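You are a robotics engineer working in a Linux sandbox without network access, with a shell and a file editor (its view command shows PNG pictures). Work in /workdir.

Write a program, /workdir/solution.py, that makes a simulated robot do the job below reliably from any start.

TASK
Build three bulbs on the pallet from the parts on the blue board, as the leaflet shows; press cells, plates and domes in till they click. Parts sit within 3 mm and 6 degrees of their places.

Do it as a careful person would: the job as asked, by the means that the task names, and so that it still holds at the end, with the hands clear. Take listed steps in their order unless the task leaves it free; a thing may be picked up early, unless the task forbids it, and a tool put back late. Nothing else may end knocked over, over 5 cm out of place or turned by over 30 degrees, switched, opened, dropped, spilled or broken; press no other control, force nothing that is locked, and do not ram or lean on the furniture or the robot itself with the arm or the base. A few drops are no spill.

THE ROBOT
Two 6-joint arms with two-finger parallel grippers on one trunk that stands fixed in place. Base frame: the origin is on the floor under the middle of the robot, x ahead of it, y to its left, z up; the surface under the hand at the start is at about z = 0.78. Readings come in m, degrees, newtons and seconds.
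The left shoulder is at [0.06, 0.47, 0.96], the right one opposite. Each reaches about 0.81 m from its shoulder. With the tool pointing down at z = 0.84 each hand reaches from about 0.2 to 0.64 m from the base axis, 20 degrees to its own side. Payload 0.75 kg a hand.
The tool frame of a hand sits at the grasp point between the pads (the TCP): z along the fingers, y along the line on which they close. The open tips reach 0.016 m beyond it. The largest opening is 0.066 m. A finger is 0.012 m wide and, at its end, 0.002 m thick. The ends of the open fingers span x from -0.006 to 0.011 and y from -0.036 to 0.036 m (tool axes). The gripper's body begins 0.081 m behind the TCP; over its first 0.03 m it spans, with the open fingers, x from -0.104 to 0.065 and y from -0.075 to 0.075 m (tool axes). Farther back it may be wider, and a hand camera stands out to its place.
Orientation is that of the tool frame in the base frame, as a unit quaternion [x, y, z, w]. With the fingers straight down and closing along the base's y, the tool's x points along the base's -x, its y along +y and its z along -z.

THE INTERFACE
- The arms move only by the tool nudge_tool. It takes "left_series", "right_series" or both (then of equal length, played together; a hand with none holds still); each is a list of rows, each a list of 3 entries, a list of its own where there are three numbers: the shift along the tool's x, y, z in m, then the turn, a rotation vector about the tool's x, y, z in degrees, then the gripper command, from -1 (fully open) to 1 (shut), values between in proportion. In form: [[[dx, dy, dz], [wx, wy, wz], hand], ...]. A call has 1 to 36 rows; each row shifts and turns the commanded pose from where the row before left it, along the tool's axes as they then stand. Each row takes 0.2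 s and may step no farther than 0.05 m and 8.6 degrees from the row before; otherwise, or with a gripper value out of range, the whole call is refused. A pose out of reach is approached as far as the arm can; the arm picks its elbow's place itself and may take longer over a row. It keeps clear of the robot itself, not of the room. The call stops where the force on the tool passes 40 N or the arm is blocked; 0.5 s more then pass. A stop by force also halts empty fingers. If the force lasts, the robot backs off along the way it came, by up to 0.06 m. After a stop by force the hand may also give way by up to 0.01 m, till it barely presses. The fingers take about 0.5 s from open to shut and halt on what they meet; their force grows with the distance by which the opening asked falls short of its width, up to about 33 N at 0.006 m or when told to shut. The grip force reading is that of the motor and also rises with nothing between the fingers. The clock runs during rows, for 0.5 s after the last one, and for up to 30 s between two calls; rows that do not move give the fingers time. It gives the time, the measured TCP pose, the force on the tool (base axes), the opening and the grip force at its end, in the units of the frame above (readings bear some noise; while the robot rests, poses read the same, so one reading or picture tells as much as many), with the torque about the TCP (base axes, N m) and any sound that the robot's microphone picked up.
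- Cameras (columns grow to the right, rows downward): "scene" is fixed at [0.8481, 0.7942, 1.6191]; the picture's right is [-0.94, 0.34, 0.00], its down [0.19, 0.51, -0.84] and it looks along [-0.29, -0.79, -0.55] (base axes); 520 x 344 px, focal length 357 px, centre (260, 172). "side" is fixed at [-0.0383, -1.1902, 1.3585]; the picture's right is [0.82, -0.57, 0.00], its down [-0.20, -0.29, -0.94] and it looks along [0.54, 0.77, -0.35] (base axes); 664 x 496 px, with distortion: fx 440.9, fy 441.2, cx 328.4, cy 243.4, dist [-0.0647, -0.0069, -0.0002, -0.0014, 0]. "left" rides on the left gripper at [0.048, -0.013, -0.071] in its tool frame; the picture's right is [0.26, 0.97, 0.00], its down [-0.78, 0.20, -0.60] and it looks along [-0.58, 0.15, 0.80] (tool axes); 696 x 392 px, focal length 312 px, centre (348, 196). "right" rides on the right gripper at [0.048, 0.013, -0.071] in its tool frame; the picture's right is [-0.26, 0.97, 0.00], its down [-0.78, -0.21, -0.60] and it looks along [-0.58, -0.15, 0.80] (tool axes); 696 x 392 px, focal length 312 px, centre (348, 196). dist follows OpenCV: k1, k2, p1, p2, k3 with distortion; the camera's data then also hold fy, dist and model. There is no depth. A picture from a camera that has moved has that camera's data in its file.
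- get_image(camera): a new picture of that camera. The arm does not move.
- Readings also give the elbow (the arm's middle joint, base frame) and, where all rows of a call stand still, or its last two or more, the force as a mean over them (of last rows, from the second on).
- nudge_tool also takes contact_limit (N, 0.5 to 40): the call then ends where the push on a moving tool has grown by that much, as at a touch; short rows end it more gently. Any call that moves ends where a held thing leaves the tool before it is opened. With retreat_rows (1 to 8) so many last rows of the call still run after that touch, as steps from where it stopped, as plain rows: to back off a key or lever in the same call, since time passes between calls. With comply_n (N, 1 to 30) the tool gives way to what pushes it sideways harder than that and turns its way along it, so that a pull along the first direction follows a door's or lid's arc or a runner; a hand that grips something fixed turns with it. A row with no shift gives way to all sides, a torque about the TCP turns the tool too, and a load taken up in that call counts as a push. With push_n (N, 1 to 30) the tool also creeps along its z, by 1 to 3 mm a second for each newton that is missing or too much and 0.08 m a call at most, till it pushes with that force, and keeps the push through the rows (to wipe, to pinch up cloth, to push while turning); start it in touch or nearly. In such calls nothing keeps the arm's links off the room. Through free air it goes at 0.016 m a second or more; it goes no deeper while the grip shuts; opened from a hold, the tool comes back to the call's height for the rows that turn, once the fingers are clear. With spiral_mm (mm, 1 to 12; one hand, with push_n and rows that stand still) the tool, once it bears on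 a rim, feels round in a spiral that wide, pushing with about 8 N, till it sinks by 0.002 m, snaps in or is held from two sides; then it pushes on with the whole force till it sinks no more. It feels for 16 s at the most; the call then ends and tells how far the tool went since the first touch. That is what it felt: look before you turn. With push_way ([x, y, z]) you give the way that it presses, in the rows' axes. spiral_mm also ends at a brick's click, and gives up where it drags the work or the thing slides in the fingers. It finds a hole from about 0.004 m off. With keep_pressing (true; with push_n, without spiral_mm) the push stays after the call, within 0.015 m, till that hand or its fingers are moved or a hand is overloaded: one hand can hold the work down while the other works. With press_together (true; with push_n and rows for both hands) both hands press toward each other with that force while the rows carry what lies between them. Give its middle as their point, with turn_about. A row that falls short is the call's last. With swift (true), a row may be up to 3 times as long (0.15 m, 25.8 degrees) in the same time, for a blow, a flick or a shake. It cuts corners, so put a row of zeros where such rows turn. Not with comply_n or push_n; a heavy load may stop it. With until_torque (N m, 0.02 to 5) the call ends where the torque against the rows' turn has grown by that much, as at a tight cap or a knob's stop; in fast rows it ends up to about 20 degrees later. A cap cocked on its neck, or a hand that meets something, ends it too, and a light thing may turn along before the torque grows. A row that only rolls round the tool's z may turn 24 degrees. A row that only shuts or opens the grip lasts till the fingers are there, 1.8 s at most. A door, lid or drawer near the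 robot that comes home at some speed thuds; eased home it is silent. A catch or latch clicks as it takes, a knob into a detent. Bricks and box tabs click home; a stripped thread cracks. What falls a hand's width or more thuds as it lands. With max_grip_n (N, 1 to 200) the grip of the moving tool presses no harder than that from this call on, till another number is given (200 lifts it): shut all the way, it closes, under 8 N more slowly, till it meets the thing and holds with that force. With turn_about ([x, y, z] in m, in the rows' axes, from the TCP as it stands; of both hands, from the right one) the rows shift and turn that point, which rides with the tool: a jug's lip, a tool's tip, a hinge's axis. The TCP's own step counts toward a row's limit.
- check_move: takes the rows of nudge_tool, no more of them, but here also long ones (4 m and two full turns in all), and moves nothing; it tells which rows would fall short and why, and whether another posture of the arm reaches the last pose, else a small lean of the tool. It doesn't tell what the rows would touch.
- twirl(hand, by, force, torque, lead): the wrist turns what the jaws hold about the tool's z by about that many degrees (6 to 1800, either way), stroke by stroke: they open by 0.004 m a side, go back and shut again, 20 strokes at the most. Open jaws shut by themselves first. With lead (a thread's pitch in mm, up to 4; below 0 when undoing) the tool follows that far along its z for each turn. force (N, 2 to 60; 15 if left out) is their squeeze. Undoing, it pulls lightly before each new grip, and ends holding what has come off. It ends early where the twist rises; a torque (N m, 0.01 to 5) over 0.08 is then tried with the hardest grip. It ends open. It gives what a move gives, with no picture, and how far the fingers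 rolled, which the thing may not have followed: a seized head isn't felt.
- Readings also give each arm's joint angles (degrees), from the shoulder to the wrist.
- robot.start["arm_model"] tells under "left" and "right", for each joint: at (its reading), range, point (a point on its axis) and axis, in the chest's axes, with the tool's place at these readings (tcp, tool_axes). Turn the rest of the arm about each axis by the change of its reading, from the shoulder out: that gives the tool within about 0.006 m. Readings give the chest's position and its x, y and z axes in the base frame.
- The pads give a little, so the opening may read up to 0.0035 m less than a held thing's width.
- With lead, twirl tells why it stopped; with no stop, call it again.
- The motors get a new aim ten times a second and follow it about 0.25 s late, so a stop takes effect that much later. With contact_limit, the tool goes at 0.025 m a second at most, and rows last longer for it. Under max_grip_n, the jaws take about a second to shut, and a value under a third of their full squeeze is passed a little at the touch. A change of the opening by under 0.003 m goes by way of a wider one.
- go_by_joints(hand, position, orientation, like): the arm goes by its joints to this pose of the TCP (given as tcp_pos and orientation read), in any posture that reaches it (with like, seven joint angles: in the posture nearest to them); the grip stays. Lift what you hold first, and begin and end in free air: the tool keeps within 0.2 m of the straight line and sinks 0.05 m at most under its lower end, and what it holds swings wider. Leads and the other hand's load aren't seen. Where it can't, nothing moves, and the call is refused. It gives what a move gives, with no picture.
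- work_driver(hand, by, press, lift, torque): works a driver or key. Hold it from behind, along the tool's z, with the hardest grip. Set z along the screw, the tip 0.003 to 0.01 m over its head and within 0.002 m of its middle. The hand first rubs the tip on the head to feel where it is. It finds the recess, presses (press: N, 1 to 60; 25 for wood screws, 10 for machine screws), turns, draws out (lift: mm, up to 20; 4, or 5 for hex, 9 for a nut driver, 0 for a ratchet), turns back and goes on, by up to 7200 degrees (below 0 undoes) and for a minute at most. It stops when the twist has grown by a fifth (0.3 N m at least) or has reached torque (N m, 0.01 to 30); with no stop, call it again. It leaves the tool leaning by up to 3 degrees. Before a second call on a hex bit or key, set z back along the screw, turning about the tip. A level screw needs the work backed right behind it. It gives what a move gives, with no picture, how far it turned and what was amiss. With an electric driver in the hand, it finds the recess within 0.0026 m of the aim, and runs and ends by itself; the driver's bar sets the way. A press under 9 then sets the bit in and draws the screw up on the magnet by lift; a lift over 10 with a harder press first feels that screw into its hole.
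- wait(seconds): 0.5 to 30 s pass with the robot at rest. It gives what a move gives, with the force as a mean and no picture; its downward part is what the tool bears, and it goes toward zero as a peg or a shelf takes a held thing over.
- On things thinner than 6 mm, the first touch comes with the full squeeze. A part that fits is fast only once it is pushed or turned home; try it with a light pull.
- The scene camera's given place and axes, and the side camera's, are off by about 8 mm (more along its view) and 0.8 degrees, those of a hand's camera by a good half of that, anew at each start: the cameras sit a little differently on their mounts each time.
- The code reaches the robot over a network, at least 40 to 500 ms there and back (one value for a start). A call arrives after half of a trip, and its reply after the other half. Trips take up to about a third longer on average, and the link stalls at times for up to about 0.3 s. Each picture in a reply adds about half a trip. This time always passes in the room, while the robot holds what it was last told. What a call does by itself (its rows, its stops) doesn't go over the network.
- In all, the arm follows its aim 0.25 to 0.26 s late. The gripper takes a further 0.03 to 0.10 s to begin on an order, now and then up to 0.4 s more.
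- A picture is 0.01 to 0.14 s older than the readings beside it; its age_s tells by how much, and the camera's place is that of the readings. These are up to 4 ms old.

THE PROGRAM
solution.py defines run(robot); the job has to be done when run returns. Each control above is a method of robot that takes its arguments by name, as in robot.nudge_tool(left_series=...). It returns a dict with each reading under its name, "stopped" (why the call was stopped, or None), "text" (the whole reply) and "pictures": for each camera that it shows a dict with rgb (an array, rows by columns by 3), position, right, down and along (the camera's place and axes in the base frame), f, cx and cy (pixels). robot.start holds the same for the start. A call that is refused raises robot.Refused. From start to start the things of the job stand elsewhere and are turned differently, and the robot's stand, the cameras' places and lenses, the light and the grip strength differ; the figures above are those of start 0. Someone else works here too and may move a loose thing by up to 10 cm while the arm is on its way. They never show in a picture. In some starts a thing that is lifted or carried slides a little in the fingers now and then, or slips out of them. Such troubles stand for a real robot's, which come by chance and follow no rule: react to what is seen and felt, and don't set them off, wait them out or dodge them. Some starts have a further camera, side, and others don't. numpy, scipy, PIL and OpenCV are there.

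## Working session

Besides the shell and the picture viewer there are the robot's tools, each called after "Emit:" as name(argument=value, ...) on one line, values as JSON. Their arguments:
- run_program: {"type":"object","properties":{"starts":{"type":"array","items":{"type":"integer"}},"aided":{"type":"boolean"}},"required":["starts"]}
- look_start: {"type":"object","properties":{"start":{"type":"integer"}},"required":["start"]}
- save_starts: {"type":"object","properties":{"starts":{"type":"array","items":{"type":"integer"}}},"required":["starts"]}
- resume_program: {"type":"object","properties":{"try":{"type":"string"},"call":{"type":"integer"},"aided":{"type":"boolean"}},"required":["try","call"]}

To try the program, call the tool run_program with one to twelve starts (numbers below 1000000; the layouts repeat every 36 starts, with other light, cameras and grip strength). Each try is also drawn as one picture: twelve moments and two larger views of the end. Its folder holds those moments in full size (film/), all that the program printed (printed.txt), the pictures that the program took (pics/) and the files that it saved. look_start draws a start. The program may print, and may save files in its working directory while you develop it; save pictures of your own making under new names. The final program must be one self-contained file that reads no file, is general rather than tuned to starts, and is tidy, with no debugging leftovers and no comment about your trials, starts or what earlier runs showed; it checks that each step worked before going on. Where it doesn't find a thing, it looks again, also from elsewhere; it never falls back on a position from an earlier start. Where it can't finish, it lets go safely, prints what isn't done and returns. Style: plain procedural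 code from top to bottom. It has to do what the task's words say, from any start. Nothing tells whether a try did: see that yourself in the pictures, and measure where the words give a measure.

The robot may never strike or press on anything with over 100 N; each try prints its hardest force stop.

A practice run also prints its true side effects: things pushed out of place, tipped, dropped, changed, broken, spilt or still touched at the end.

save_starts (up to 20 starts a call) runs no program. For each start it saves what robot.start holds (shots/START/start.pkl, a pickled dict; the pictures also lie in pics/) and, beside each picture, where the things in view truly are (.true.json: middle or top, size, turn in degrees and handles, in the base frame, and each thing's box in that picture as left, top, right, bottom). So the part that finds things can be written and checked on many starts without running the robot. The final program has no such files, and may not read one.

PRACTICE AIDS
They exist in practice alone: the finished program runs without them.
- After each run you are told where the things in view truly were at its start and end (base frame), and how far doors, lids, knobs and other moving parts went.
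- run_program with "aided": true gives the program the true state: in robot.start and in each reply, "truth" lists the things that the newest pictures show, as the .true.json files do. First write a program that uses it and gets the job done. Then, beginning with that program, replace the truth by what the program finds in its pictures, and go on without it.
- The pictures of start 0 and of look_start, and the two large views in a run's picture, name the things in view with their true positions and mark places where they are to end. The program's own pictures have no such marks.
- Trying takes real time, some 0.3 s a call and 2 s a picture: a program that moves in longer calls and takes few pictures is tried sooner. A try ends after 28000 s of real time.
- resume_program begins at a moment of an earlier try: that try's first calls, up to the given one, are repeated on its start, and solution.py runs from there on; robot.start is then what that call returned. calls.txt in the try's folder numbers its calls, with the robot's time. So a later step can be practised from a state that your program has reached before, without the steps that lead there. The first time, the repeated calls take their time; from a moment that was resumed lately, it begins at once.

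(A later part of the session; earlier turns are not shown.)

```bash
cd /workdir; cat src/1_base.py src/2_cam.py
```

```text
"""Build three bulbs on the pallet: housings, then cells, then plates, then domes.

All places are in the board's frame: the origin lies on the floor under the middle of the blue
board, x points away from the robot, y along the board and z up. Poses are 4 x 4 matrices,
lengths are metres and angles are degrees.
"""
import cv2
import numpy as np
from scipy import ndimage
from scipy.optimize import linear_sum_assignment
from scipy.spatial.transform import Rotation

UP = np.array([0.0, 0.0, 1.0])
HANDS = ("left", "right")

# The board and what is fixed on it.
MAT_Z, BOARD_Z = 0.780, 0.788
BOARD_HALF = (0.12, 0.38)
PALLET_X, PALLET_HALF, PALLET_Z = 0.058, (0.038, 0.135), 0.7996
SOCKETS = [np.array([PALLET_X, y, 0.844]) for y in (0.095, 0.0, -0.095)]
SOCKET_RADII = (0.0258, 0.0212)
PEGS = [(0.062, 0.210), (0.062, 0.322), (-0.055, 0.285)]
CELL_RINGS = [(-0.07, 0.055), (-0.07, 0.115), (-0.07, 0.175)]
PLATE_PADS = [(-0.07, -0.035), (-0.07, -0.130), (-0.07, -0.225)]
DOME_PADS = [(0.062, -0.210), (0.062, -0.322), (-0.055, -0.328)]
HOLDERS = [(xy, radius, top) for places, radius, top in (
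    (PEGS, 0.0091, 0.8105), (CELL_RINGS, 0.014, 0.8057), (PLATE_PADS, 0.02, 0.797),
    (DOME_PADS, 0.033, 0.795)) for xy in places]

# The arm, and a finger in the tool's frame with y counted from half the opening.
UPPER_ARM, FOREARM, WRIST_TO_TCP = 0.3058, 0.2999, 0.1999
JOINT_STIFFNESS = np.array([43, 265, 227, 10, 37, 10.4])
FULL_OPENING = 0.066
FINGERTIP = np.array([0.0043, 0.0, 0.0155])
FINGER_EDGES = np.array([[(7.59, 0.05, 15.59), (-1.2, -0.14, 15.17)],
                         [(-1.18, 0.1, 13.5), (-17.01, 4.51, -30.0)],
                         [(18.33, 21.9, -30.0), (9.57, 3.02, 13.5)]]) / 1000
FINGER_WEDGE = np.array([(9.2, 0, 15.6), (9.2, 2.1, 15.6), (-0.6, 0, 15.2), (-0.6, 2.1, 15.2),
                         (22.4, 6.6, -50), (22.4, 30.6, -50), (-24.3, 6.6, -50),
                         (-24.3, 30, -50)]) / 1000
FINGER_ROOT = np.array([(x, y, z) for x, z in ((19, -36), (27, -45), (29, -52), (26, -59), (0, -59))
                        for y in (6, 31)]) / 1000


# ---------------------------------------------------------------- geometry

def unit(v):
    v = np.asarray(v, float)
    return v / (np.linalg.norm(v, axis=-1, keepdims=True) + 1e-12)


def cross(a, b):
    return np.array([a[1] * b[2] - a[2] * b[1], a[2] * b[0] - a[0] * b[2], a[0] * b[1] - a[1] * b[0]])


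def turn(vector):
    """The rotation matrix of a rotation vector."""
    return cv2.Rodrigues(np.radians(np.asarray(vector, float)))[0]


def turn_vector(rotation):
    return Rotation.from_matrix(rotation).as_rotvec(degrees=True)


def angle_between(a, b):
    return float(np.degrees(np.arctan2(np.linalg.norm(cross(a, b)), np.dot(a, b))))


def angle_about(a, b, axis):
    return float(np.degrees(np.arctan2(cross(a, b) @ axis, np.dot(a, b))))


def turn_onto(a, b):
    """The least rotation that takes direction a to direction b."""
    return turn(unit(cross(a, b)) * angle_between(a, b))


def pose(place=(0, 0, 0), rotation=None):
    result = np.eye(4)
    result[:3, 3] = place
    if rotation is not None:
        result[:3, :3] = rotation
    return result


def inverse(frame):
    return pose(-frame[:3, :3].T @ frame[:3, 3], frame[:3, :3].T)


def apply(frame, points):
    return np.asarray(points) @ frame[:3, :3].T + frame[:3, 3]


def shifted(frame, by):
    return pose(frame[:3, 3] + by, frame[:3, :3])


def nudged(frame, step):
    """The pose after a step of six numbers: a shift and a turn about its own origin."""
    return pose(frame[:3, 3] + step[:3], turn(step[3:6]) @ frame[:3, :3])


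def step_between(a, b):
    return np.r_[b[:3, 3] - a[:3, 3], turn_vector(b[:3, :3] @ a[:3, :3].T)]


def turned_about(point, vector):
    rotation = turn(vector)
    return pose(point - rotation @ point, rotation)


def pointing(yaw, lean=0.0, roll=0.0):
    """Tool axes: the camera faces towards yaw, and the fingers lean that way from straight down."""
    return turn([0, 0, yaw]) @ turn([0, -lean, 0]) @ turn([roll, 0, 0]) @ np.diag([-1.0, 1.0, -1.0])


def spokes(count):
    angles = np.arange(count) * 2 * np.pi / count
    return np.stack([np.cos(angles), np.sin(angles), 0 * angles], -1)


def circle(centre, radius, count):
    return np.asarray(centre) + radius * spokes(count)


# ---------------------------------------------------------------- the arms

# What the motors' readings miss: six joint offsets, the shoulder's place and tilt, and the
# tool's place and turn. These are the sizes to be expected of them.
ERROR_SIZES = np.array([3, 1, 1, 2.5, 2.5, 2.5] + [0.04, 0.04, 0.003, 0.4, 0.4]
                       + [0.002] * 3 + [0.4] * 3)


def read_pose(reply, hand):
    return pose(reply[hand + "_tcp_pos"], Rotation.from_quat(reply[hand + "_orientation"]).as_matrix())


def linkage(arm, read):
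    """The joints' axes and a point on each, for a tool pose as the motors read it."""
    shoulder, along = arm["shoulder"], read[:3, 2]
    wrist = read[:3, 3] - WRIST_TO_TCP * along
    span = wrist - shoulder
    length = np.linalg.norm(span)
    out = unit([span[0], span[1], 0.0])
    side = cross(UP, out)
    cosine = (UPPER_ARM ** 2 + length ** 2 - FOREARM ** 2) / (2 * UPPER_ARM * length)
    rise = np.arcsin(span[2] / length) + np.arccos(min(cosine, 1.0))
    elbow = shoulder + UPPER_ARM * (np.cos(rise) * out + np.sin(rise) * UP)
    fore = unit(wrist - elbow)
    return [UP, side, side, fore, unit(cross(fore, along)), along], [shoulder, shoulder, elbow] + [wrist] * 3


def true_pose(arm, read, errors=None):
    """Where the tool truly is, in the board's frame, when the motors read this pose."""
    errors = arm["errors"] if errors is None else errors
    result = arm["base"] @ pose(errors[6:9]) @ turned_about(arm["shoulder"], [*errors[9:11], 0])
    for axis, point, offset in zip(*linkage(arm, read), errors):
        result = result @ turned_about(point, axis * offset)
    return result @ read @ pose(errors[11:14], turn(errors[14:17]))


def pose_to_read(arm, target):
    """The reading at which the tool is truly at the target."""
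    read = inverse(arm["base"]) @ target
    for _ in range(4):
        read = read @ inverse(true_pose(arm, read)) @ target
    return read


def wrist_state(arm, read):
    """The wrist's place from the shoulder, and its twist, bend and roll."""
    (_, side, _, fore, bend, along), points = linkage(arm, read)
    return np.r_[points[3] - points[0], angle_about(side, bend, fore), angle_between(fore, along),
                 angle_about(bend, read[:3, 1], along)]


def tool_axes(arm, state):
    """The tool's axes, as the motors read them, in a state of the wrist."""
    (_, side, _, fore, _, _), _ = linkage(arm, pose(arm["shoulder"] + state[:3] + WRIST_TO_TCP * UP))
    bend = turn(fore * state[3]) @ side
    along = turn(bend * state[4]) @ fore
    across = turn(along * state[5]) @ bend
    return np.c_[cross(across, along), across, along]


def posture(arm, target):
    """Shoulder-to-wrist distance and the three wrist angles at a pose of the tool."""
    state = wrist_state(arm, inverse(arm["base"]) @ shifted(target, -arm["base"][:3, :3] @ arm["errors"][6:9]))
    return np.linalg.norm(state[:3]), *state[3:]


def reachable(arm, target, stretch=0.588):
    length, twist, bend, roll = posture(arm, target)
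    return 0.16 < length < stretch and abs(twist) < 120 and 12 < bend < 121 and abs(roll) < 165


def outward(arm, place):
    """The direction, as a yaw, in which the arm reaches out to a place."""
    way = np.asarray(place)[:2] - apply(arm["base"], arm["shoulder"])[:2]
    return float(np.degrees(np.arctan2(way[1], way[0])))


def tool_pose(job, hand):
    return true_pose(job[hand], read_pose(job["reply"], hand))


def opening(job, hand):
    return job["reply"][hand + "_opening"]


def grip_for(width):
    return float(np.clip(1 - 2 * width / FULL_OPENING, -1, 1))


def jacobian(arm, read):
    """The tool's shift and turn for a degree of each joint."""
    return np.array([np.r_[np.radians(cross(axis, read[:3, 3] - point)), axis]
                     for axis, point in zip(*linkage(arm, read))]).T


def jacobian_at(arm, read, point):
    """The same for a point of the tool."""
    matrix = jacobian(arm, read)
    return matrix + np.r_[np.cross(np.radians(matrix[3:].T), read[:3, :3] @ point).T, np.zeros((3, 6))]


def play(arm, read):
    """How far each joint's command may go to either side before friction lets the joint follow."""
    reach = np.linalg.norm((read[:3, 3] - WRIST_TO_TCP * read[:3, 2] - arm["shoulder"])[:2])
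    return np.array([0.3, 1.5 * reach, 0.33, 0.0, 0.0, 0.1])


def joint_step(arm, start, end):
    matrix = jacobian(arm, start) * np.array([200] * 3 + [1] * 3)[:, None]
    wanted = step_between(start, end) * np.array([200] * 3 + [1] * 3)
    return np.linalg.solve(matrix.T @ matrix + 1e-4 * np.eye(6), matrix.T @ wanted)


def listen(job, reply):
    """Keep count of the clicks: a snap is a part going home, a pop is one coming loose again."""
    heard = str(reply.get("heard"))
    job["clicks"] += heard.count("snap") - heard.count("pop")
    return reply


def send(job, hand, rows, **options):
    """Play rows on one hand, and keep track of the pose that it is commanded to."""
    arm = job[hand]
    reply = job["reply"] = listen(job, job["robot"].nudge_tool(**{hand + "_series": rows}, **options))
    for shift, vector, _ in rows:
        arm["aim"] = arm["aim"] @ pose(shift, turn(vector))
    arm["grip"] = rows[-1][2]
    read = read_pose(reply, hand)
    lag = step_between(read, arm["aim"])
    if reply["stopped"] or "push_n" in options or np.linalg.norm(lag[:3]) > 0.04 or np.linalg.norm(lag[3:]) > 8:
        arm["aim"] = read
    return reply


def row_between(start, end, grip):
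    step = step_between(start, end)
    return [(start[:3, :3].T @ step[:3]).tolist(), (start[:3, :3].T @ step[3:]).tolist(), grip]


def line(start, end, pace):
    """Poses along a straight line, the start left out."""
    step = step_between(start, end)
    count = int(max(np.linalg.norm(step[:3]) / pace, np.linalg.norm(step[3:]) / min(7.5, 400 * pace))) + 1
    return [nudged(start, step * (k + 1) / count) for k in range(count)]


def still_rows(count, grip):
    return [[[0, 0, 0], [0, 0, 0], grip] for _ in range(count)]


def rows_along(arm, read, path):
    """Rows that take the tool through these readings: the command leads by what friction holds back."""
    rows, aim = [], arm["aim"]
    for place in path:
        limit = play(arm, place)
        arm["slack"] = np.clip(arm["slack"] + [4, 6, 2, 0, 0, 2] * joint_step(arm, read, place), -limit, limit)
        for command in line(aim, nudged(place, jacobian(arm, place) @ (arm["bias"] + arm["slack"])), 0.048):
            rows.append(row_between(aim, command, arm["grip"]))
            aim = command
        read = place
    return rows


def follow(job, hand, path, free=True):
    """Play a path of readings. In free air, learn from where it ends. False if the arm was stopped."""
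    arm = job[hand]
    rows = rows_along(arm, read_pose(job["reply"], hand), path) + still_rows(1, arm["grip"])
    for k in range(0, len(rows), 36):
        if send(job, hand, rows[k:k + 36])["stopped"]:
            return False
    if free:
        arm["bias"] = np.clip(joint_step(arm, read_pose(job["reply"], hand), arm["aim"]) - arm["slack"], -2.5, 2.5)
    return True


def move(job, hand, *targets, pace):
    """Go through the poses in straight lines. False if the arm was stopped on the way."""
    path = [read_pose(job["reply"], hand)]
    for target in targets:
        path += line(path[-1], pose_to_read(job[hand], target), pace)
    return follow(job, hand, path[1:])


def miss_at(job, hand, target, point):
    """What a point of the tool still lacks to its place at the target, and what the tool lacks in turn."""
    tool = tool_pose(job, hand)
    return np.r_[apply(target, point) - apply(tool, point), step_between(tool, target)[3:]]


def advance(job, hand, target, point, way, distance, free=True):
    """Go some distance along a way, and meanwhile bring a point of the tool onto the way's line
    through its place at the target. The wrist, which runs freely, does most of that."""
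    arm = job[hand]
    read = read_pose(job["reply"], hand)
    to_read = read[:3, :3] @ tool_pose(job, hand)[:3, :3].T
    miss = miss_at(job, hand, target, point)
    aside = miss[:3] - way * (way @ miss[:3])
    gain = 0.9 if np.linalg.norm(aside) > 0.005 else 0.65
    weights = 1 / np.array([0.0001] * 3 + [0.4] * 3)
    joints = np.linalg.lstsq(np.r_[jacobian_at(arm, read, point) * weights[:, None], np.diag(play(arm, read) / 0.07)],
                             np.r_[gain * np.r_[to_read @ aside, to_read @ miss[3:]] * weights, np.zeros(6)],
                             rcond=None)[0]
    end = shifted(nudged(read, jacobian(arm, read) @ joints), to_read @ way * distance)
    return follow(job, hand, line(read, end, max(0.004, abs(distance) / 6)), free)


def settle(job, hand, target, point, way, within, tries, free=True):
    """Bring a point of the tool to its place along a way: within so much aside, and so much along.
    False if the arm is stopped or something holds it up."""
    stalls, before = 0, np.inf
    for _ in range(tries):
        miss = miss_at(job, hand, target, point)
        along = way @ miss[:3]
        there = abs(along) < within[1]
        if there and np.linalg.norm(miss[:3] - along * way) < within[0] and np.linalg.norm(miss[3:]) < 1.8:
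            break
        stalls, before = (stalls + 1 if along > max(0.003, before - 0.001) else 0), along
        distance = 0.0 if there else max(np.clip(0.8 * along, -0.012, 0.012), along - 0.018)
        if stalls > 1 or not advance(job, hand, target, point, way, distance, free):
            return False
    return True


def bear_down(job, hand, target, point, force):
    """Press a point of the tool straight down, over its place at the target, with about this force.
    The command leads each joint by as much as the joint gives, so that the tool does not slide off."""
    arm, read = job[hand], read_pose(job["reply"], hand)
    level = pose_to_read(arm, shifted(target, -UP * miss_at(job, hand, target, point)[2]))
    torques = np.degrees(jacobian_at(arm, read, point)[:3].T @ (-force * UP))
    return follow(job, hand, [nudged(level, jacobian(arm, read) @ np.degrees(torques / JOINT_STIFFNESS))] * 2, False)


def set_grip(job, hand, grip, **options):
    return send(job, hand, still_rows(3, grip), **options)
# ---------------------------------------------------------------- pictures and edges

def picture_pose(picture):
    u, _, v = np.linalg.svd(np.array([picture["right"], picture["down"], picture["along"]]).T)
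    return pose(picture["position"], u @ v)


def make_view(picture, frame):
    return {"rgb": picture["rgb"], "frame": frame, "f": picture["f"],
            "centre": np.array([picture["cx"], picture["cy"]]) - 0.5}


def project(view, points, frame=None):
    frame = view["frame"] if frame is None else frame
    local = (np.asarray(points) - frame[:3, 3]) @ frame[:3, :3]
    pixels = local[..., :2] / np.maximum(local[..., 2:], 1e-3) * view["f"] + view["centre"]
    return np.clip(pixels, -9000, 9000)


def sample(image, pixels):
    """Values of an image at an array of pixels; zero outside it."""
    flat = np.ascontiguousarray(pixels, np.float32).reshape(-1, 2)
    width = 4096 if len(flat) > 4096 else max(len(flat), 1)
    grid = np.resize(flat, (max(-(-len(flat) // width), 1), width, 2))
    values = cv2.remap(image, grid, None, cv2.INTER_LINEAR).reshape((-1,) + image.shape[2:])
    return values[:len(flat)].reshape(pixels.shape[:-1] + image.shape[2:])


def smooth(view, sigma=0.7):
    return cv2.GaussianBlur(view["rgb"].astype(np.float32), (0, 0), sigma)


def fill_hull(mask, pixels, value=1):
    cv2.fillConvexPoly(mask, cv2.convexHull(np.round(pixels).astype(np.int32)), value)


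def free_of_fingers(view, mount, width):
    """The mask of the pixels that the fingers leave free."""
    hidden = np.zeros(view["rgb"].shape[:2], np.uint8)
    for side in (-1, 1):
        for shape in (FINGER_WEDGE, FINGER_ROOT):
            fill_hull(hidden, project(view, (shape + [0, width / 2, 0]) * [1, side, 1], mount))
    hidden[[0, -1]] = hidden[:, [0, -1]] = 1
    return 1 - cv2.dilate(hidden, np.ones((5, 5), np.uint8))


def image_normals(view, points, tangents, outwards, frame=None):
    """Pixels of points on an edge, and there the edge's normal towards its outer side."""
    pixels = project(view, points, frame)
    along = unit(project(view, points + 1e-4 * tangents, frame) - pixels)
    normals = np.stack([-along[:, 1], along[:, 0]], -1)
    facing = ((project(view, points + 1e-4 * outwards, frame) - pixels) * normals).sum(1)
    return pixels, normals * np.where(facing < 0, -1, 1)[:, None]


def seek_edges(image, free, pixels, normals, reach, least, channel=None):
    """Along each normal, the steepest fall of the image within reach: its pixel, and if it counts."""
    offsets = np.arange(-reach - 1.5, reach + 1.51, 0.5)
    line = pixels[:, None] + offsets[None, :, None] * normals[:, None]
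    index = np.arange(len(pixels))
    profile = sample(image, line)
    if channel is not None:
        profile = profile[index, :, channel]
    fall = profile[:, :-4] - profile[:, 4:]
    seen = sample(free, line) > 0
    fall = fall * (seen[:, :-4] & seen[:, 4:])
    best = np.argmax(fall[:, 1:-1], 1) + 1
    before, peak, after = fall[index, best - 1], fall[index, best], fall[index, best + 1]
    found = (peak > least) & (peak >= before) & (peak >= after) & (np.minimum(before, after) > 0)
    offset = offsets[best + 2] + 0.25 * (before - after) / np.minimum(before - 2 * peak + after, -1e-6)
    return pixels + normals * np.where(found, offset, 0)[:, None], found


def slopes(function, sizes):
    """A function's value at zero and its Jacobian there."""
    value = function(np.zeros(len(sizes)))
    steps = np.diag(np.asarray(sizes) * 1e-3)
    return value, np.array([(function(step) - value) / step.sum() for step in steps]).T


def trust(misses, reach):
    return 1 / (1 + (4 * misses / reach) ** 2) ** 2


def random_search(score, sizes, rounds):
    """The best of ever narrower clouds of guesses."""
    random = np.random.default_rng(0)
    best = np.zeros(len(sizes))
    top = score(best)
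    for scale, count in rounds:
        for guess in best + random.normal(size=(count, len(sizes))) * sizes * scale:
            value = score(guess)
            if value > top:
                best, top = guess, value
    return best


# ---------------------------------------------------------------- finding the board

def blueness(view):
    rgb = smooth(view, 1.2)
    return (rgb[..., 2] - rgb[..., 0]) / (rgb[..., 2] + rgb[..., 0] + 20)


def on_board(points, margin=0.0):
    return (abs(points[..., 0]) < BOARD_HALF[0] + margin) & (abs(points[..., 1]) < BOARD_HALF[1] + margin)


def find_board(views):
    """The board's rough pose in the robot's frame: where a blue oblong of its size stands out best."""
    cell = 0.005
    xs, ys = np.arange(-0.1, 1.0, cell), np.arange(-1.0, 1.0, cell)
    grid = np.stack([*np.meshgrid(xs, ys, indexing="ij"), np.full((len(xs), len(ys)), BOARD_Z)], -1)
    votes, seen = np.zeros(grid.shape[:2], np.float32), np.zeros(grid.shape[:2], np.float32)
    for view in views:
        pixels = project(view, grid)
        free = view.get("free", np.ones(view["rgb"].shape[:2], np.uint8))
        votes += sample(((blueness(view) > 0.15) * free).astype(np.float32), pixels)
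        seen += sample(free, pixels)
    blue = np.minimum(1.5 * votes / np.maximum(seen, 1), 1)
    span = np.arange(-92, 93) * cell
    patch = np.stack([*np.meshgrid(span, span, indexing="ij"), np.zeros((len(span),) * 2)], -1)
    best = (-1.0, None)
    for yaw in sorted(np.arange(-20, 21, 2.0), key=abs):
        local = patch @ turn([0, 0, yaw])
        inside = on_board(local) & ~(abs(local[..., :2] - [PALLET_X, 0]) < PALLET_HALF).all(-1)
        around = on_board(local, 0.05) & ~on_board(local)
        kernel = (inside / inside.sum() - around / around.sum()).astype(np.float32)
        match = cv2.filter2D(blue, -1, kernel, borderType=cv2.BORDER_CONSTANT)
        i, j = np.unravel_index(np.argmax(match), match.shape)
        if match[i, j] > best[0] + 0.005:
            best = (match[i, j], pose([xs[i], ys[j], 0], turn([0, 0, yaw])))
    return best[1]


# ---------------------------------------------------------------- calibration

def finger_edges(view, mount, width):
    points, tangents, outwards = [], [], []
    for side in (-1, 1):
        mirror = np.array([1, side, 1])
        for (start, end), count, out in zip(FINGER_EDGES, (10, 30, 30), ([0, 0, 1], [-1, 0, 0], [1, 1, 1])):
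            points.append((np.linspace(start, end, count + 4)[2:-2] + [0, width / 2, 0]) * mirror)
            tangents.append(np.tile((end - start) * mirror, (count, 1)))
            outwards.append(np.tile(out * mirror, (count, 1)))
    points = np.vstack(points)
    return (points,) + image_normals(view, points, unit(np.vstack(tangents)), np.vstack(outwards), mount)


def calibrate_mount(arm, views):
    """Find how the camera sits on the hand, from the outlines of the fingers."""
    sizes = np.array([0.004] * 3 + [0.4] * 3)
    bright = [smooth(view).max(2) for view in views]
    backdrop = np.max([b for b, view in zip(bright, views) if view["width"] > FULL_OPENING - 0.001], 0)
    backdrop = cv2.GaussianBlur(np.clip(backdrop, 50, 130), (0, 0), 2)
    points, _, normals = finger_edges(views[0], arm["read_mount"], FULL_OPENING)

    def contrast(shift):
        pixels = project(views[0], points, shifted(arm["read_mount"], shift))
        return (sample(backdrop, pixels + 3 * normals) - sample(backdrop, pixels - 3 * normals)).sum()

    error = np.r_[random_search(contrast, sizes[:3], ((1.2, 2500), (0.4, 400), (0.15, 200))), 0, 0, 0]
    whole = np.ones(backdrop.shape, np.uint8)
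    for reach in (8, 6, 4, 3, 2, 2):
        mount = nudged(arm["read_mount"], error)
        normal, pull = np.diag(1 / sizes ** 2), -error / sizes ** 2
        for view, image in zip(views, bright):
            spots, pixels, ways = finger_edges(view, mount, view["width"])
            edges, found = seek_edges(-image, whole, pixels, ways, reach, 20)
            misses, jacobian = slopes(
                lambda step: ((project(view, spots, nudged(mount, step)) - edges) * ways).sum(1), sizes)
            weights = found * trust(misses, reach)
            normal += jacobian.T @ (weights[:, None] * jacobian)
            pull -= jacobian.T @ (weights * misses)
        error = error + np.linalg.solve(normal, pull)
    arm["mount"] = nudged(arm["read_mount"], error)


def oblong_edge(centre, half, channel):
    """Landmarks round an oblong: rows of a point, its outward direction and the channel that shows it."""
    rows = []
    for out in spokes(4).round():
        side = cross(UP, out) * [*half, 0] * 0.95
        shares = np.linspace(-1, 1, int(np.linalg.norm(side) / 0.0035))
        rows += [np.r_[centre + out * [*half, 0] + share * side, out, channel] for share in shares]
    return rows


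def round_edge(centre, radius, sense):
    return [np.r_[centre + radius * out, sense * out, 1] for out in spokes(int(8 + 800 * radius))]


BOARD_MARKS = np.vstack([oblong_edge(BOARD_Z * UP, BOARD_HALF, 0)]
                        + [round_edge((*xy, top), radius, 1) for xy, radius, top in HOLDERS])
PALLET_MARKS = np.vstack([oblong_edge((PALLET_X, 0, PALLET_Z), PALLET_HALF, 1)]
                         + [round_edge(socket, radius, sense) for socket in SOCKETS
                            for radius, sense in zip(SOCKET_RADII, (1, -1))])


def pallet_marks(pallet):
    return np.c_[apply(pallet, PALLET_MARKS[:, :3]), PALLET_MARKS[:, 3:6] @ pallet[:3, :3].T, PALLET_MARKS[:, 6]]


def camera_pose(arm, view, errors=None):
    return true_pose(arm, view["read"], errors) @ arm["mount"]


def camera_slopes(arm, view):
    """How the camera's pose changes with the arm's errors."""
    frame = camera_pose(arm, view)
    return slopes(lambda step: step_between(frame, camera_pose(arm, view, arm["errors"] + step)), ERROR_SIZES)[1]


def landmark_image(view, rough):
    """Channel 0 falls outwards at the board's edge, and channel 1 at a fixture's rim."""
    rgb = smooth(view)
    if not rough:
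        return np.dstack([rgb[..., 2] - rgb[..., 0], rgb[..., 0]])
    blue = blueness(view) > 0.12
    dark = ~blue & (rgb.max(2) < 120)
    return np.dstack([cv2.GaussianBlur(10.0 * blue - 10.0 * dark, (0, 0), 0.6), 0 * blue]).astype(np.float32)


def landmark_misses(view, marks, reach):
    """For each landmark in a picture: by how many pixels it misses an edge, whether there is one,
    and how the miss grows as the camera shifts and turns."""
    frame, clear = view["frame"], view.get("clear", view["free"])
    pixels, normals = image_normals(view, marks[:, :3], np.cross(UP, marks[:, 3:6]), marks[:, 3:6])
    seen = (sample(clear, pixels) > 0) & ((marks[:, :3] - frame[:3, 3]) @ frame[:3, 2] > 0.03)
    if not seen.any():
        return np.zeros(0), np.zeros(0, bool), np.zeros((0, 6))
    marks, pixels, normals = marks[seen], pixels[seen], normals[seen]
    image = landmark_image(view, rough=reach > 10)
    edges, found = seek_edges(image, clear, pixels, normals, reach, 12, marks[:, 6].astype(int))
    misses, jacobian = slopes(
        lambda step: ((project(view, marks[:, :3], nudged(frame, step)) - edges) * normals).sum(1), [0.01] * 3 + [1] * 3)
    return misses, found, jacobian


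def landmark_evidence(arm, view, marks, reach):
    """What one picture's landmarks say about the arm's errors, as normal equations."""
    view["frame"] = camera_pose(arm, view)
    misses, found, jacobian = landmark_misses(view, marks, reach)
    weights = found * trust(misses, reach) / max(1.0, reach / 6) ** 2
    normal = jacobian.T @ (weights[:, None] * jacobian)
    damping = np.linalg.inv(np.eye(6) + normal @ np.diag([0.0002 ** 2] * 3 + [0.04 ** 2] * 3))
    chain = camera_slopes(arm, view)
    information = chain.T @ damping @ normal @ chain
    pull = information @ arm["errors"] - chain.T @ damping @ jacobian.T @ (weights * misses)
    return information, pull, int((found & (abs(misses) < 0.8)).sum()), len(misses)


def learn_errors(arm, views, marks, reaches):
    """Fold the landmarks of these pictures into the arm's errors. Gives how many fit, of how many."""
    known = arm["information"] @ arm["errors"]
    for reach in reaches:
        information, pull, fitting, seen = [sum(column) for column in
                                            zip(*[landmark_evidence(arm, view, marks, reach) for view in views])]
        arm["errors"] = np.linalg.solve(arm["information"] + information, known + pull)
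    arm["information"] = arm["information"] + information
    for view in views:
        view["frame"] = camera_pose(arm, view)
    return fitting, seen


def allow_drift(arm, shift, yaw):
    """Allow for the board having shifted and turned by about so much."""
    doubt = np.zeros(len(ERROR_SIZES))
    doubt[[0, 6, 7]] = yaw, shift, shift
    arm["information"] = np.linalg.inv(np.linalg.inv(arm["information"]) + np.diag(doubt ** 2))


def snapshot(job, hand):
    arm = job[hand]
    picture = listen(job, job["robot"].get_image(camera=hand))["pictures"][hand]
    view = make_view(picture, None)
    view.update(hand=hand, width=opening(job, hand), tool=tool_pose(job, hand),
                read=picture_pose(picture) @ inverse(arm["read_mount"]))
    view.update(frame=camera_pose(arm, view), free=free_of_fingers(view, arm["mount"], view["width"]))
    return view


def calibrate(arm, views):
    """Learn the camera's mount and the arm's errors from scratch. True if the landmarks fit."""
    calibrate_mount(arm, views)
    for view in views:
        view["free"] = free_of_fingers(view, arm["mount"], view["width"])
    random = np.random.default_rng(0)
    marks = np.r_[BOARD_MARKS, PALLET_MARKS]
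    for attempt in range(12):
        arm.update(information=np.diag(1 / ERROR_SIZES ** 2),
                   errors=0.6 * min(attempt, 1) * random.normal(size=len(ERROR_SIZES)) * ERROR_SIZES)
        fitting, seen = learn_errors(arm, views, marks, (110, 80, 60, 40, 25, 15, 8, 6, 4, 3, 2, 2))
        if fitting > 0.5 * seen:
            return True
    return False


def new_arm(start, hand):
    read, lens = read_pose(start, hand), make_view(start["pictures"][hand], picture_pose(start["pictures"][hand]))
    mount = inverse(read) @ lens["frame"]
    lens["free"] = free_of_fingers(lens, mount, start[hand + "_opening"])
    return {"shoulder": np.array(start["chest position"]) + start["arm_model"][hand]["point"][1],
            "base": np.eye(4), "errors": np.zeros(len(ERROR_SIZES)), "aim": read, "grip": -1.0,
            "slack": np.zeros(6), "bias": np.zeros(6), "read_mount": mount, "mount": mount, "lens": lens,
            "held": None}
```

```bash
cd /workdir; cat src/3_parts.py
```

```text
# ---------------------------------------------------------------- the parts' shapes

KINDS = ("housing", "cell", "plate", "dome")

# Each part is a turned body: its (radius, height) from the foot up, in mm.
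PROFILES = {
    "housing": [(11.8, 0), (11.9, 8.3), (15.5, 8.5), (17, 20), (18.4, 27), (19.8, 33), (21.6, 39.5), (23.8, 46),
                (26.5, 52.5), (29.6, 59), (32.1, 64.5), (33.2, 67.5), (33.6, 71.9)],
    "cell": [(8.8, 1.1), (9.1, 1.7), (9.1, 20.6), (11, 20.7), (11, 24.7), (9.1, 24.8), (9.1, 64.7), (8.3, 65.5)],
    "plate": [(30.1, 0.4), (30.1, 1.4), (5.3, 1.6), (5.3, 15)],
    "dome": [(30.5, 0), (30.5, 3.4), (33.5, 3.5), (33.7, 8.2), (33, 14.2), (31, 20.2), (27.9, 26.2), (23.7, 31.2),
             (18.5, 35.3), (12.8, 38.6), (6.5, 40.5), (1, 41.2)]}
# Further edges on them: radius, height, the way in which the part's colour fades, the way they face.
MARKS = {
    "housing": [(33.6, 71.9, 1, 0, 0, 1), (31.6, 71.9, -1, 0, 0, 1), (10, 0, -1, 0, 0, -1)],
    "cell": [(11, 20.7, 0, 1, 1, 0), (9.1, 24.8, 1, -1, 1, 0), (9.2, 52.2, 0, 1, 1, 0), (9.2, 58.6, 0, -1, 1, 0)],
    "plate": [(5.3, 1.6, -1, 1, 1, 0)],
    "dome": []}
# The heights at which a part's outline has another colour than the part.
OFF_COLOUR = {"housing": [], "cell": [(19.5, 26), (51.5, 59.3)], "plate": [(1.55, 16)], "dome": []}
COLOUR = {"housing": "white", "cell": "blue", "plate": "white", "dome": "white"}
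DOME_CENTRE = 0.008 * UP
# The inside of a housing: heights, and the radii there.
BORE = ((0.011, 0.042, 0.058, 0.0649, 0.065), (0.0125, 0.02, 0.026, 0.026, 0.031))
CONTRAST = {"white": 0.27, "blue": 0.6}
# The share of a part's outline that lies on edges in good pictures.
USUAL_SUPPORT = {"housing": 0.78, "cell": 0.62, "plate": 0.88, "dome": 0.86}


def build_shape(kind):
    corners = np.array([(0, PROFILES[kind][0][1])] + PROFILES[kind] + [(0, PROFILES[kind][-1][1])], float) / 1000
    runs = np.diff(corners, axis=0)
    normals = unit(runs[:, ::-1] * [1, -1])
    sides = [np.r_[start + share * run, normal] for start, run, normal in zip(corners, runs, normals)
             for count in [int(run[1] / 0.0025)] for share in (np.arange(count) + 0.5) / max(count, 1)]
    return {"corners": corners[1:-1], "normals": normals, "sides": np.array(sides), "height": corners[-1, 1],
            "radius": corners[:, 0].max(), "middle": UP * corners[-1, 1] / 2,
            "discs": np.r_[corners[1:-1], np.array(sides)[:, :2]],
            "marks": np.array(MARKS[kind], float).reshape(-1, 6) * [0.001, 0.001, 1, 1, 1, 1]}


SHAPES = {kind: build_shape(kind) for kind in KINDS}


def revolved(pairs, ways):
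    """Points or directions from their (outward, upward) parts and level outward ways."""
    return pairs[..., :1] * ways + pairs[..., 1:2] * UP


def outline(kind, eye):
    """The edges of a part as seen from a point in its own frame: points on them, and there
    the normals of the planes through edge and eye, on the side where the part's colour fades."""
    shape = SHAPES[kind]
    ways = spokes(60 if shape["radius"] > 0.02 else 28)
    rings = revolved(shape["corners"][:, None], ways)
    below, above = [revolved(normals[:, None], ways) for normals in (shape["normals"][:-1], shape["normals"][1:])]
    lower, upper = [((eye - rings) * faces).sum(-1, keepdims=True) for faces in (below, above)]
    turning = (lower * upper < 0)[..., 0]
    sides = shape["sides"]
    cosines = (sides[:, 0] - sides[:, 3] / sides[:, 2] * (eye[2] - sides[:, 1])) / (np.hypot(*eye[:2]) + 1e-9)
    sides, swing = sides[abs(cosines) < 1], np.arccos(cosines[abs(cosines) < 1])
    angles = np.arctan2(eye[1], eye[0]) + np.r_[swing, -swing]
    sides, grazed = np.r_[sides, sides], np.stack([np.cos(angles), np.sin(angles), 0 * angles], -1)
    points = np.r_[rings[turning], revolved(sides[:, :2], grazed)]
    planes = np.r_[(abs(upper) * below + abs(lower) * above)[turning], revolved(sides[:, 2:], grazed)]
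    keep = ~covered(shape, points, eye, behind=True)
    for low, high in OFF_COLOUR[kind]:
        keep &= (points[:, 2] < low / 1000) | (points[:, 2] > high / 1000)
    marks, fading, facing = [revolved(shape["marks"][:, None, k:k + 2], ways).reshape(-1, 3) for k in (0, 2, 4)]
    across = unit(np.cross(eye - marks, np.cross(UP, marks)))
    across *= np.sign((across * fading).sum(1, keepdims=True))
    shown = ((unit(eye - marks) * facing).sum(1) > 0.15) & ~covered(shape, marks, eye, behind=False)
    return np.r_[points[keep], marks[shown]], np.r_[unit(planes[keep]), across[shown]]


def covered(shape, points, eye, behind):
    """Which lines of sight pass through the body before these points, or also behind them."""
    rays = eye - points
    shares = (shape["discs"][:, 1] - points[:, 2:]) / np.where(abs(rays[:, 2:]) < 1e-6, 1e-6, rays[:, 2:])
    radii = np.hypot(points[:, :1] + shares * rays[:, :1], points[:, 1:2] + shares * rays[:, 1:2])
    return ((radii < shape["discs"][:, 0] - 0.0003) & (behind | (shares > 1e-3)) & (shares < 1)).any(1)


def surface(kind, count=16):
    """Points all over a part, in its own frame."""
    return revolved(SHAPES[kind]["discs"][:, None], spokes(count)).reshape(-1, 3)


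def gap_to_part(part, points):
    """About how far points are from a part; below zero inside it."""
    local = apply(inverse(part["pose"]), points)
    out, up = np.hypot(local[..., 0], local[..., 1]), local[..., 2]
    radii, heights = SHAPES[part["kind"]]["corners"].T
    beside = out - np.interp(up, heights, radii)
    gap = np.maximum(beside, np.maximum(-up, up - heights[-1]))
    if part["kind"] in ("plate", "dome"):
        over = up - np.interp(out, radii[:0:-1], heights[:0:-1])
        gap = np.where(over > 0, np.minimum(gap, np.maximum(over, beside + radii.min() - radii.max())), gap)
    if part["kind"] == "housing":
        gap = np.maximum(gap, np.minimum(np.interp(up, *BORE) - out, up - BORE[0][0]))
    return gap


def middle(part):
    return apply(part["pose"], SHAPES[part["kind"]]["middle"])


def tilt(frame):
    return angle_between(frame[:3, 2], UP)


# ---------------------------------------------------------------- fitting parts to pictures

def board_colour(views):
    """The colour of the board in one camera: the measure for its other colours."""
    xs, ys = np.meshgrid(np.linspace(-0.11, 0.11, 30), np.linspace(-0.37, 0.37, 90))
    grid = np.stack([xs, ys, np.full_like(xs, BOARD_Z)], -1)
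    colours = [sample(view["rgb"], project(view, grid))[sample(view["free"], project(view, grid)) > 0]
               for view in views]
    return np.median(np.vstack(colours), axis=0)


def add_colours(view, board):
    """Keep the picture in shares of the board's colour, and how white and how cell-blue it is."""
    view["shares"] = shares = (smooth(view) / board).astype(np.float32)
    view["white"] = 0.25 * shares[..., 0] + 0.16 * shares[..., 2]
    view["blue"] = shares[..., 2] - shares[..., 0]


def seen_outline(kind, place, view):
    """A part's outline in a picture: points, their planes' normals, pixels, and normals in the picture."""
    points, planes = outline(kind, apply(inverse(place), view["frame"][:3, 3]))
    points, planes = apply(place, points), planes @ place[:3, :3].T
    return points, planes, project(view, points), unit(planes @ view["frame"][:3, :2])


def edge_evidence(kind, place, pivot, view, reach):
    """For each point of a part's outline in a picture: by how many pixels it misses an edge,
    whether there is one, and how the miss grows as the part shifts and turns about the pivot."""
    frame, free = view["frame"], view["free"]
    points, planes, pixels, normals = seen_outline(kind, place, view)
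    depths = (points - frame[:3, 3]) @ frame[:3, 2]
    seen = (sample(free, pixels + 2 * normals) * sample(free, pixels - 2 * normals) > 0) & (depths > 0.03)
    if not seen.any():
        return np.zeros(0), np.zeros(0, bool), np.zeros((0, 6))
    points, planes, pixels, normals = points[seen], planes[seen], pixels[seen], normals[seen]
    edges, found = seek_edges(view[COLOUR[kind]], free, pixels, normals, reach, 0.15 * CONTRAST[COLOUR[kind]])
    gains = view["f"] / depths[seen] / np.linalg.norm(planes @ frame[:3, :2], axis=1)
    return (((pixels - edges) * normals).sum(1), found,
            gains[:, None] * np.c_[planes, np.radians(np.cross(points - apply(place, pivot), planes))])


def fit_part(kind, guess, views, reaches, sizes=(0.01, 0.01, 0.01, 15, 15, 15), pivot=None):
    """Move a part from a guess, which is good to about these sizes, onto the edges in the pictures.
    Gives the part, with the number of outline points in view and the share that lie on edges."""
    pivot = SHAPES[kind]["middle"] if pivot is None else pivot
    start = guess @ pose(pivot)
    current, stiffness = start, 1 / np.array(sizes, float) ** 2
    for reach in reaches:
        place = current @ pose(-pivot)
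        misses, found, jacobian = [np.concatenate(column) for column in
                                   zip(*[edge_evidence(kind, place, pivot, view, reach) for view in views])]
        weights = found * trust(misses, 1.5 * reach) / max(1.0, reach / 3) ** 2
        normal = np.diag(stiffness) + jacobian.T @ (weights[:, None] * jacobian)
        pull = stiffness * step_between(current, start) - jacobian.T @ (weights * misses)
        current = nudged(current, np.linalg.solve(normal, pull))
    allowed = np.maximum(1.2, 0.0006 * np.linalg.norm(jacobian[:, :3], axis=1))
    return {"kind": kind, "pose": current @ pose(-pivot), "seen": len(misses),
            "support": float((found * np.exp(-(misses / allowed) ** 2)).sum() / max(len(misses), 1))}


def views_of(views, place, radius=0.03):
    """The pictures that show some of the surroundings of a place, those that show most first."""
    ring = circle(place, radius, 12)
    shown = [sample(view["free"], project(view, ring)).mean() / np.linalg.norm(view["frame"][:3, 3] - place)
             for view in views]
    return [views[k] for k in np.argsort(shown)[::-1] if shown[k] > 0.5]


# ---------------------------------------------------------------- finding parts

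WORK_AREA = ((-0.16, 0.225), (-0.53, 0.53))

# How parts show from above: kind, the heights and the two radii of a ring that has the part's colour
# from all sides, and the ways to lie there as (tilt, height of the middle, number of directions).
SIGNS = [("housing", (0.852, 0.86), (0.026, 0.033), [(0, 0.821, 1)]),
         ("cell", (0.792, 0.805, 0.825), (0.0, 0.009), [(0, 0.8123, 1), (0, 0.8203, 1), (45, 0.81, 20), (90, 0.793, 20)]),
         ("plate", (0.783, 0.791, 0.799), (0.012, 0.03), [(0, 0.801, 1)]),
         ("dome", (0.79, 0.802, 0.815), (0.0, 0.033), [(0, 0.808, 1), (180, 0.806, 1)]),
         ("housing", (0.797, 0.81), (0.0, 0.024), [(75, 0.806, 20), (180, 0.821, 1)])]


def is_green(view):
    return view["shares"][..., 1] > 1.2 * view["shares"][..., [0, 2]].max(2)


def part_colour(view, kind):
    """The mask of the pixels that have the colour of such a part."""
    red, green, blue = np.moveaxis(view["shares"], 2, 0)
    if kind == "cell":
        return (((red < 0.6 * blue) | is_green(view)) & (np.maximum(green, blue) > 0.3)).astype(np.float32)
    return ((view["white"] > 0.42) & (blue < 0.72 * red)).astype(np.float32)


def colour_share(views, masks, points):
    """For each point, the share of the pictures that show it in which it lies on the mask."""
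    votes, seen = 0.0, 0.0
    for view, mask in zip(views, masks):
        pixels = project(view, points)
        free = sample(view["free"], pixels)
        votes, seen = votes + sample(mask, pixels) * free, seen + free
    return votes / (seen + 0.1)


def likely_spots(views, masks, heights, radii):
    """The middles of rings that lie on the masks from all sides, with little of them around."""
    cell = 0.003
    grid = np.stack(np.meshgrid(*[np.arange(*span, cell) for span in WORK_AREA], heights, indexing="ij"), -1)
    votes = (colour_share(views, masks, grid) ** 2).astype(np.float32)
    distance = cell * np.hypot(*np.mgrid[-16:17, -16:17])
    ring, around = (distance >= radii[0]) & (distance <= radii[1]), abs(distance - radii[1] - 0.007) < 0.005
    strength = cv2.filter2D(votes, -1, ring / ring.sum() - around / around.sum(), borderType=cv2.BORDER_CONSTANT)
    level, strength = strength.argmax(2), strength.max(2)
    peaks = np.argwhere((strength == ndimage.maximum_filter(strength, 7)) & (strength > 0.15))
    return [grid[i, j, level[i, j]] for i, j in sorted(peaks, key=lambda peak: -strength[tuple(peak)])]


def flipped(frame, about):
    return frame @ turned_about(about, [180, 0, 0])


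def merit(part):
    """How sure it is that a fitted part is there: about 1 for a real one."""
    likely = 0.8 if tilt(part["pose"]) > 120 else 1.0
    return likely * part["support"] / USUAL_SUPPORT[part["kind"]] * part["seen"] / (part["seen"] + 10)


def is_resting(part):
    return MAT_Z - 0.007 < apply(part["pose"], surface(part["kind"]))[:, 2].min() < PALLET_Z + 0.012


def shows_capacitor(part, views):
    points = apply(part["pose"], np.vstack([circle(UP * height, 0.0045, 8) for height in (0.004, 0.008, 0.012)]))
    return colour_share(views, [(view["white"] < 0.5).astype(np.float32) for view in views], points).mean() > 0.3


def slid_into_place(kind, guess, views, span):
    """The guess slid to where the part's colour fades most across its outline, and how much it does."""
    steps = np.arange(-span, span + 0.001, 0.0025)
    shifts = np.stack(np.meshgrid(steps, steps, [0.0]), -1).reshape(-1, 3)
    centre = apply(guess, SHAPES[kind]["middle"])
    fading, count = 0.0, 10.0
    for view in views:
        pixels, normals = [column[::3] for column in seen_outline(kind, guess, view)[2:]]
        pixels = pixels + (project(view, centre + shifts) - project(view, centre))[:, None]
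        inner, outer = pixels - 2.5 * normals, pixels + 2.5 * normals
        free = sample(view["free"], inner) * sample(view["free"], outer)
        fall = sample(view[COLOUR[kind]], inner) - sample(view[COLOUR[kind]], outer)
        fading = fading + (np.clip(fall / CONTRAST[COLOUR[kind]], -0.3, 1) * free).sum(1)
        count = count + free.sum(1)
    return (fading / count).max(), shifted(guess, shifts[np.argmax(fading / count)])


def face_circuit_board(part, views):
    """Spin a cell's frame so that its x points to the green circuit board on its side."""
    masks = [is_green(view).astype(np.float32) for view in views]
    board = np.array([(0.0105, y, z) for y in (-0.006, 0, 0.006) for z in (0.032, 0.04, 0.046, 0.06, 0.065, 0.07)])
    frames = [part["pose"] @ pose(rotation=turn([0, 0, spin])) for spin in range(0, 360, 10)]
    green = colour_share(views, masks, np.array([apply(frame, board) for frame in frames])).mean(1)
    part.update(pose=frames[np.argmax(ndimage.uniform_filter1d(green, 5, mode="wrap"))], sided=True)


def level_on_pad(part):
    """A dome's rim is hard to tell from the pad under it; squarely on its pad, it is level."""
    centre = apply(part["pose"], DOME_CENTRE)
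    if part["kind"] == "dome" and tilt(part["pose"]) < 30 and np.hypot(*(DOME_PADS - centre[:2]).T).min() < 0.012:
        part["pose"] = pose(centre - DOME_CENTRE)
    return part


def best_fit(kind, spot, ways, views):
    """The best fit of a part that stands or lies in one of these ways near a spot."""
    guesses = []
    for lean, height, count in ways:
        frames = [pose([*spot[:2], height], turn([0, 0, yaw]) @ turn([0, lean, 0])) @ pose(-SHAPES[kind]["middle"])
                  for yaw in np.arange(count) * 360 / count]
        slid = [slid_into_place(kind, frame, views[:5], 0.03 if count > 1 else 0.01) for frame in frames]
        guesses += [guess for _, guess in sorted(slid, key=lambda pair: pair[0])[-2:]]
    parts = [fit_part(kind, guess, views, reaches) for guess in guesses for reaches in ((9, 7, 5, 3, 2, 2), (4, 3, 2, 2))]
    part = max(parts, key=lambda part: merit(part) * is_resting(part))
    if kind == "plate" and not shows_capacitor(part, views):
        part["pose"] = flipped(part["pose"], 0.0009 * UP)
    if kind == "cell":
        face_circuit_board(part, views)
    return level_on_pad(dict(part, views=views))


def overlap(one, other):
    """Whether two parts would be in the same place."""
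    reach = sum(0.006 if part["kind"] == "cell" else 0.02 for part in (one, other))
    ends = [apply(part["pose"], np.linspace(0.3, 1.7, 5)[:, None] * SHAPES[part["kind"]]["middle"])[:, :2]
            for part in (one, other)]
    return np.linalg.norm(ends[0][:, None] - ends[1], axis=2).min() < reach


def is_vacant(job, spot, parts):
    """Whether neither a fixed thing nor one of these parts stands over a spot."""
    return gaps(dict(job, parts=[]), np.array([[*spot[:2], 0.815]]))[0] > 0 and all(
        np.linalg.norm((spot - middle(part))[:2]) > SHAPES[part["kind"]]["radius"] for part in parts)


def find_parts(job, views, wanted, known):
    """The parts that the pictures seem to show beside the known ones, the surest first.
    The search for a kind ends once the wanted number of them is sure."""
    found = []
    for kind, heights, radii, ways in SIGNS:
        masks, tries = [part_colour(view, kind) for view in views], 0
        for spot in likely_spots(views, masks, heights, radii) if wanted[kind] else []:
            sure = apart([part for part in found if merit(part) > 0.85], known)
            if tries == 10 or sum(part["kind"] == kind for part in sure) >= wanted[kind]:
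                break
            near = views_of(views, spot)[:8]
            if near and is_vacant(job, spot, sure + known):
                part, tries = best_fit(kind, spot, ways, near), tries + 1
                coloured = colour_share(views, masks, apply(part["pose"], surface(kind))).mean()
                if merit(part) > 0.4 and is_resting(part) and coloured > 0.3:
                    found.append(part)
    return apart(found, known)


def apart(parts, known):
    """Those of the parts that have their place to themselves, or are the surest there."""
    kept = []
    for part in sorted(parts, key=merit, reverse=True):
        if not any(overlap(part, other) for other in kept + known):
            kept.append(part)
    return kept


# ---------------------------------------------------------------- the leaflet

LEAFLET_HALF, LEAFLET_LEAN = 0.21, 27.0


def leaflet_pose(x, y, yaw):
    """The pose of the middle of the leaflet's foot; z runs up its face and x into it."""
    return pose([x, y, MAT_Z], turn([0, 0, yaw]) @ turn([0, LEAFLET_LEAN, 0]))


def gap_to_box(points, low, high):
    return np.maximum(np.array(low) - points, points - np.array(high)).max(-1)


def gap_to_leaflet(leaflet, points):
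    return gap_to_box(apply(inverse(leaflet), points), (0, -LEAFLET_HALF, -0.1), (0.2, LEAFLET_HALF, 0.3))


def contrast_across(views, points, outwards):
    """How much whiter the pictures are on the inner side of these points than on the outer."""
    total = 0.0
    for view in views:
        inner, outer = [project(view, points + sense * 0.002 * outwards) for sense in (-1, 1)]
        fall = np.clip(sample(view["white"], inner) - sample(view["white"], outer), -0.1, 0.3)
        total = total + (fall * sample(view["free"], inner) * sample(view["free"], outer)).sum(-1)
    return total


def find_leaflet(views):
    along, up = np.linspace(-LEAFLET_HALF, LEAFLET_HALF, 40), np.linspace(0, 0.2, 20)
    points = np.array([(0, y, 0) for y in along] + [(0, side * LEAFLET_HALF, z) for side in (-1, 1) for z in up])
    outwards = np.array([(-0.7, 0, -0.7)] * 40 + [(0, -1, 0)] * 20 + [(0, 1, 0)] * 20)
    best = np.array([0.16, 0.0, 0.0])
    for reach, count in (((0.05, 0, 8), (41, 1, 21)), ((0, 0.15, 0), (1, 101, 1)), ((0.003, 0.004, 0.5), (7, 7, 5))):
        guesses = best + np.stack(np.meshgrid(*map(np.linspace, -np.array(reach), reach, count)), -1).reshape(-1, 3)
        frames = [leaflet_pose(*guess) for guess in guesses]
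        scores = contrast_across(views, np.array([apply(frame, points) for frame in frames]),
                                 np.array([outwards @ frame[:3, :3].T for frame in frames]))
        best = guesses[np.argmax(scores)]
    return leaflet_pose(*best)
```

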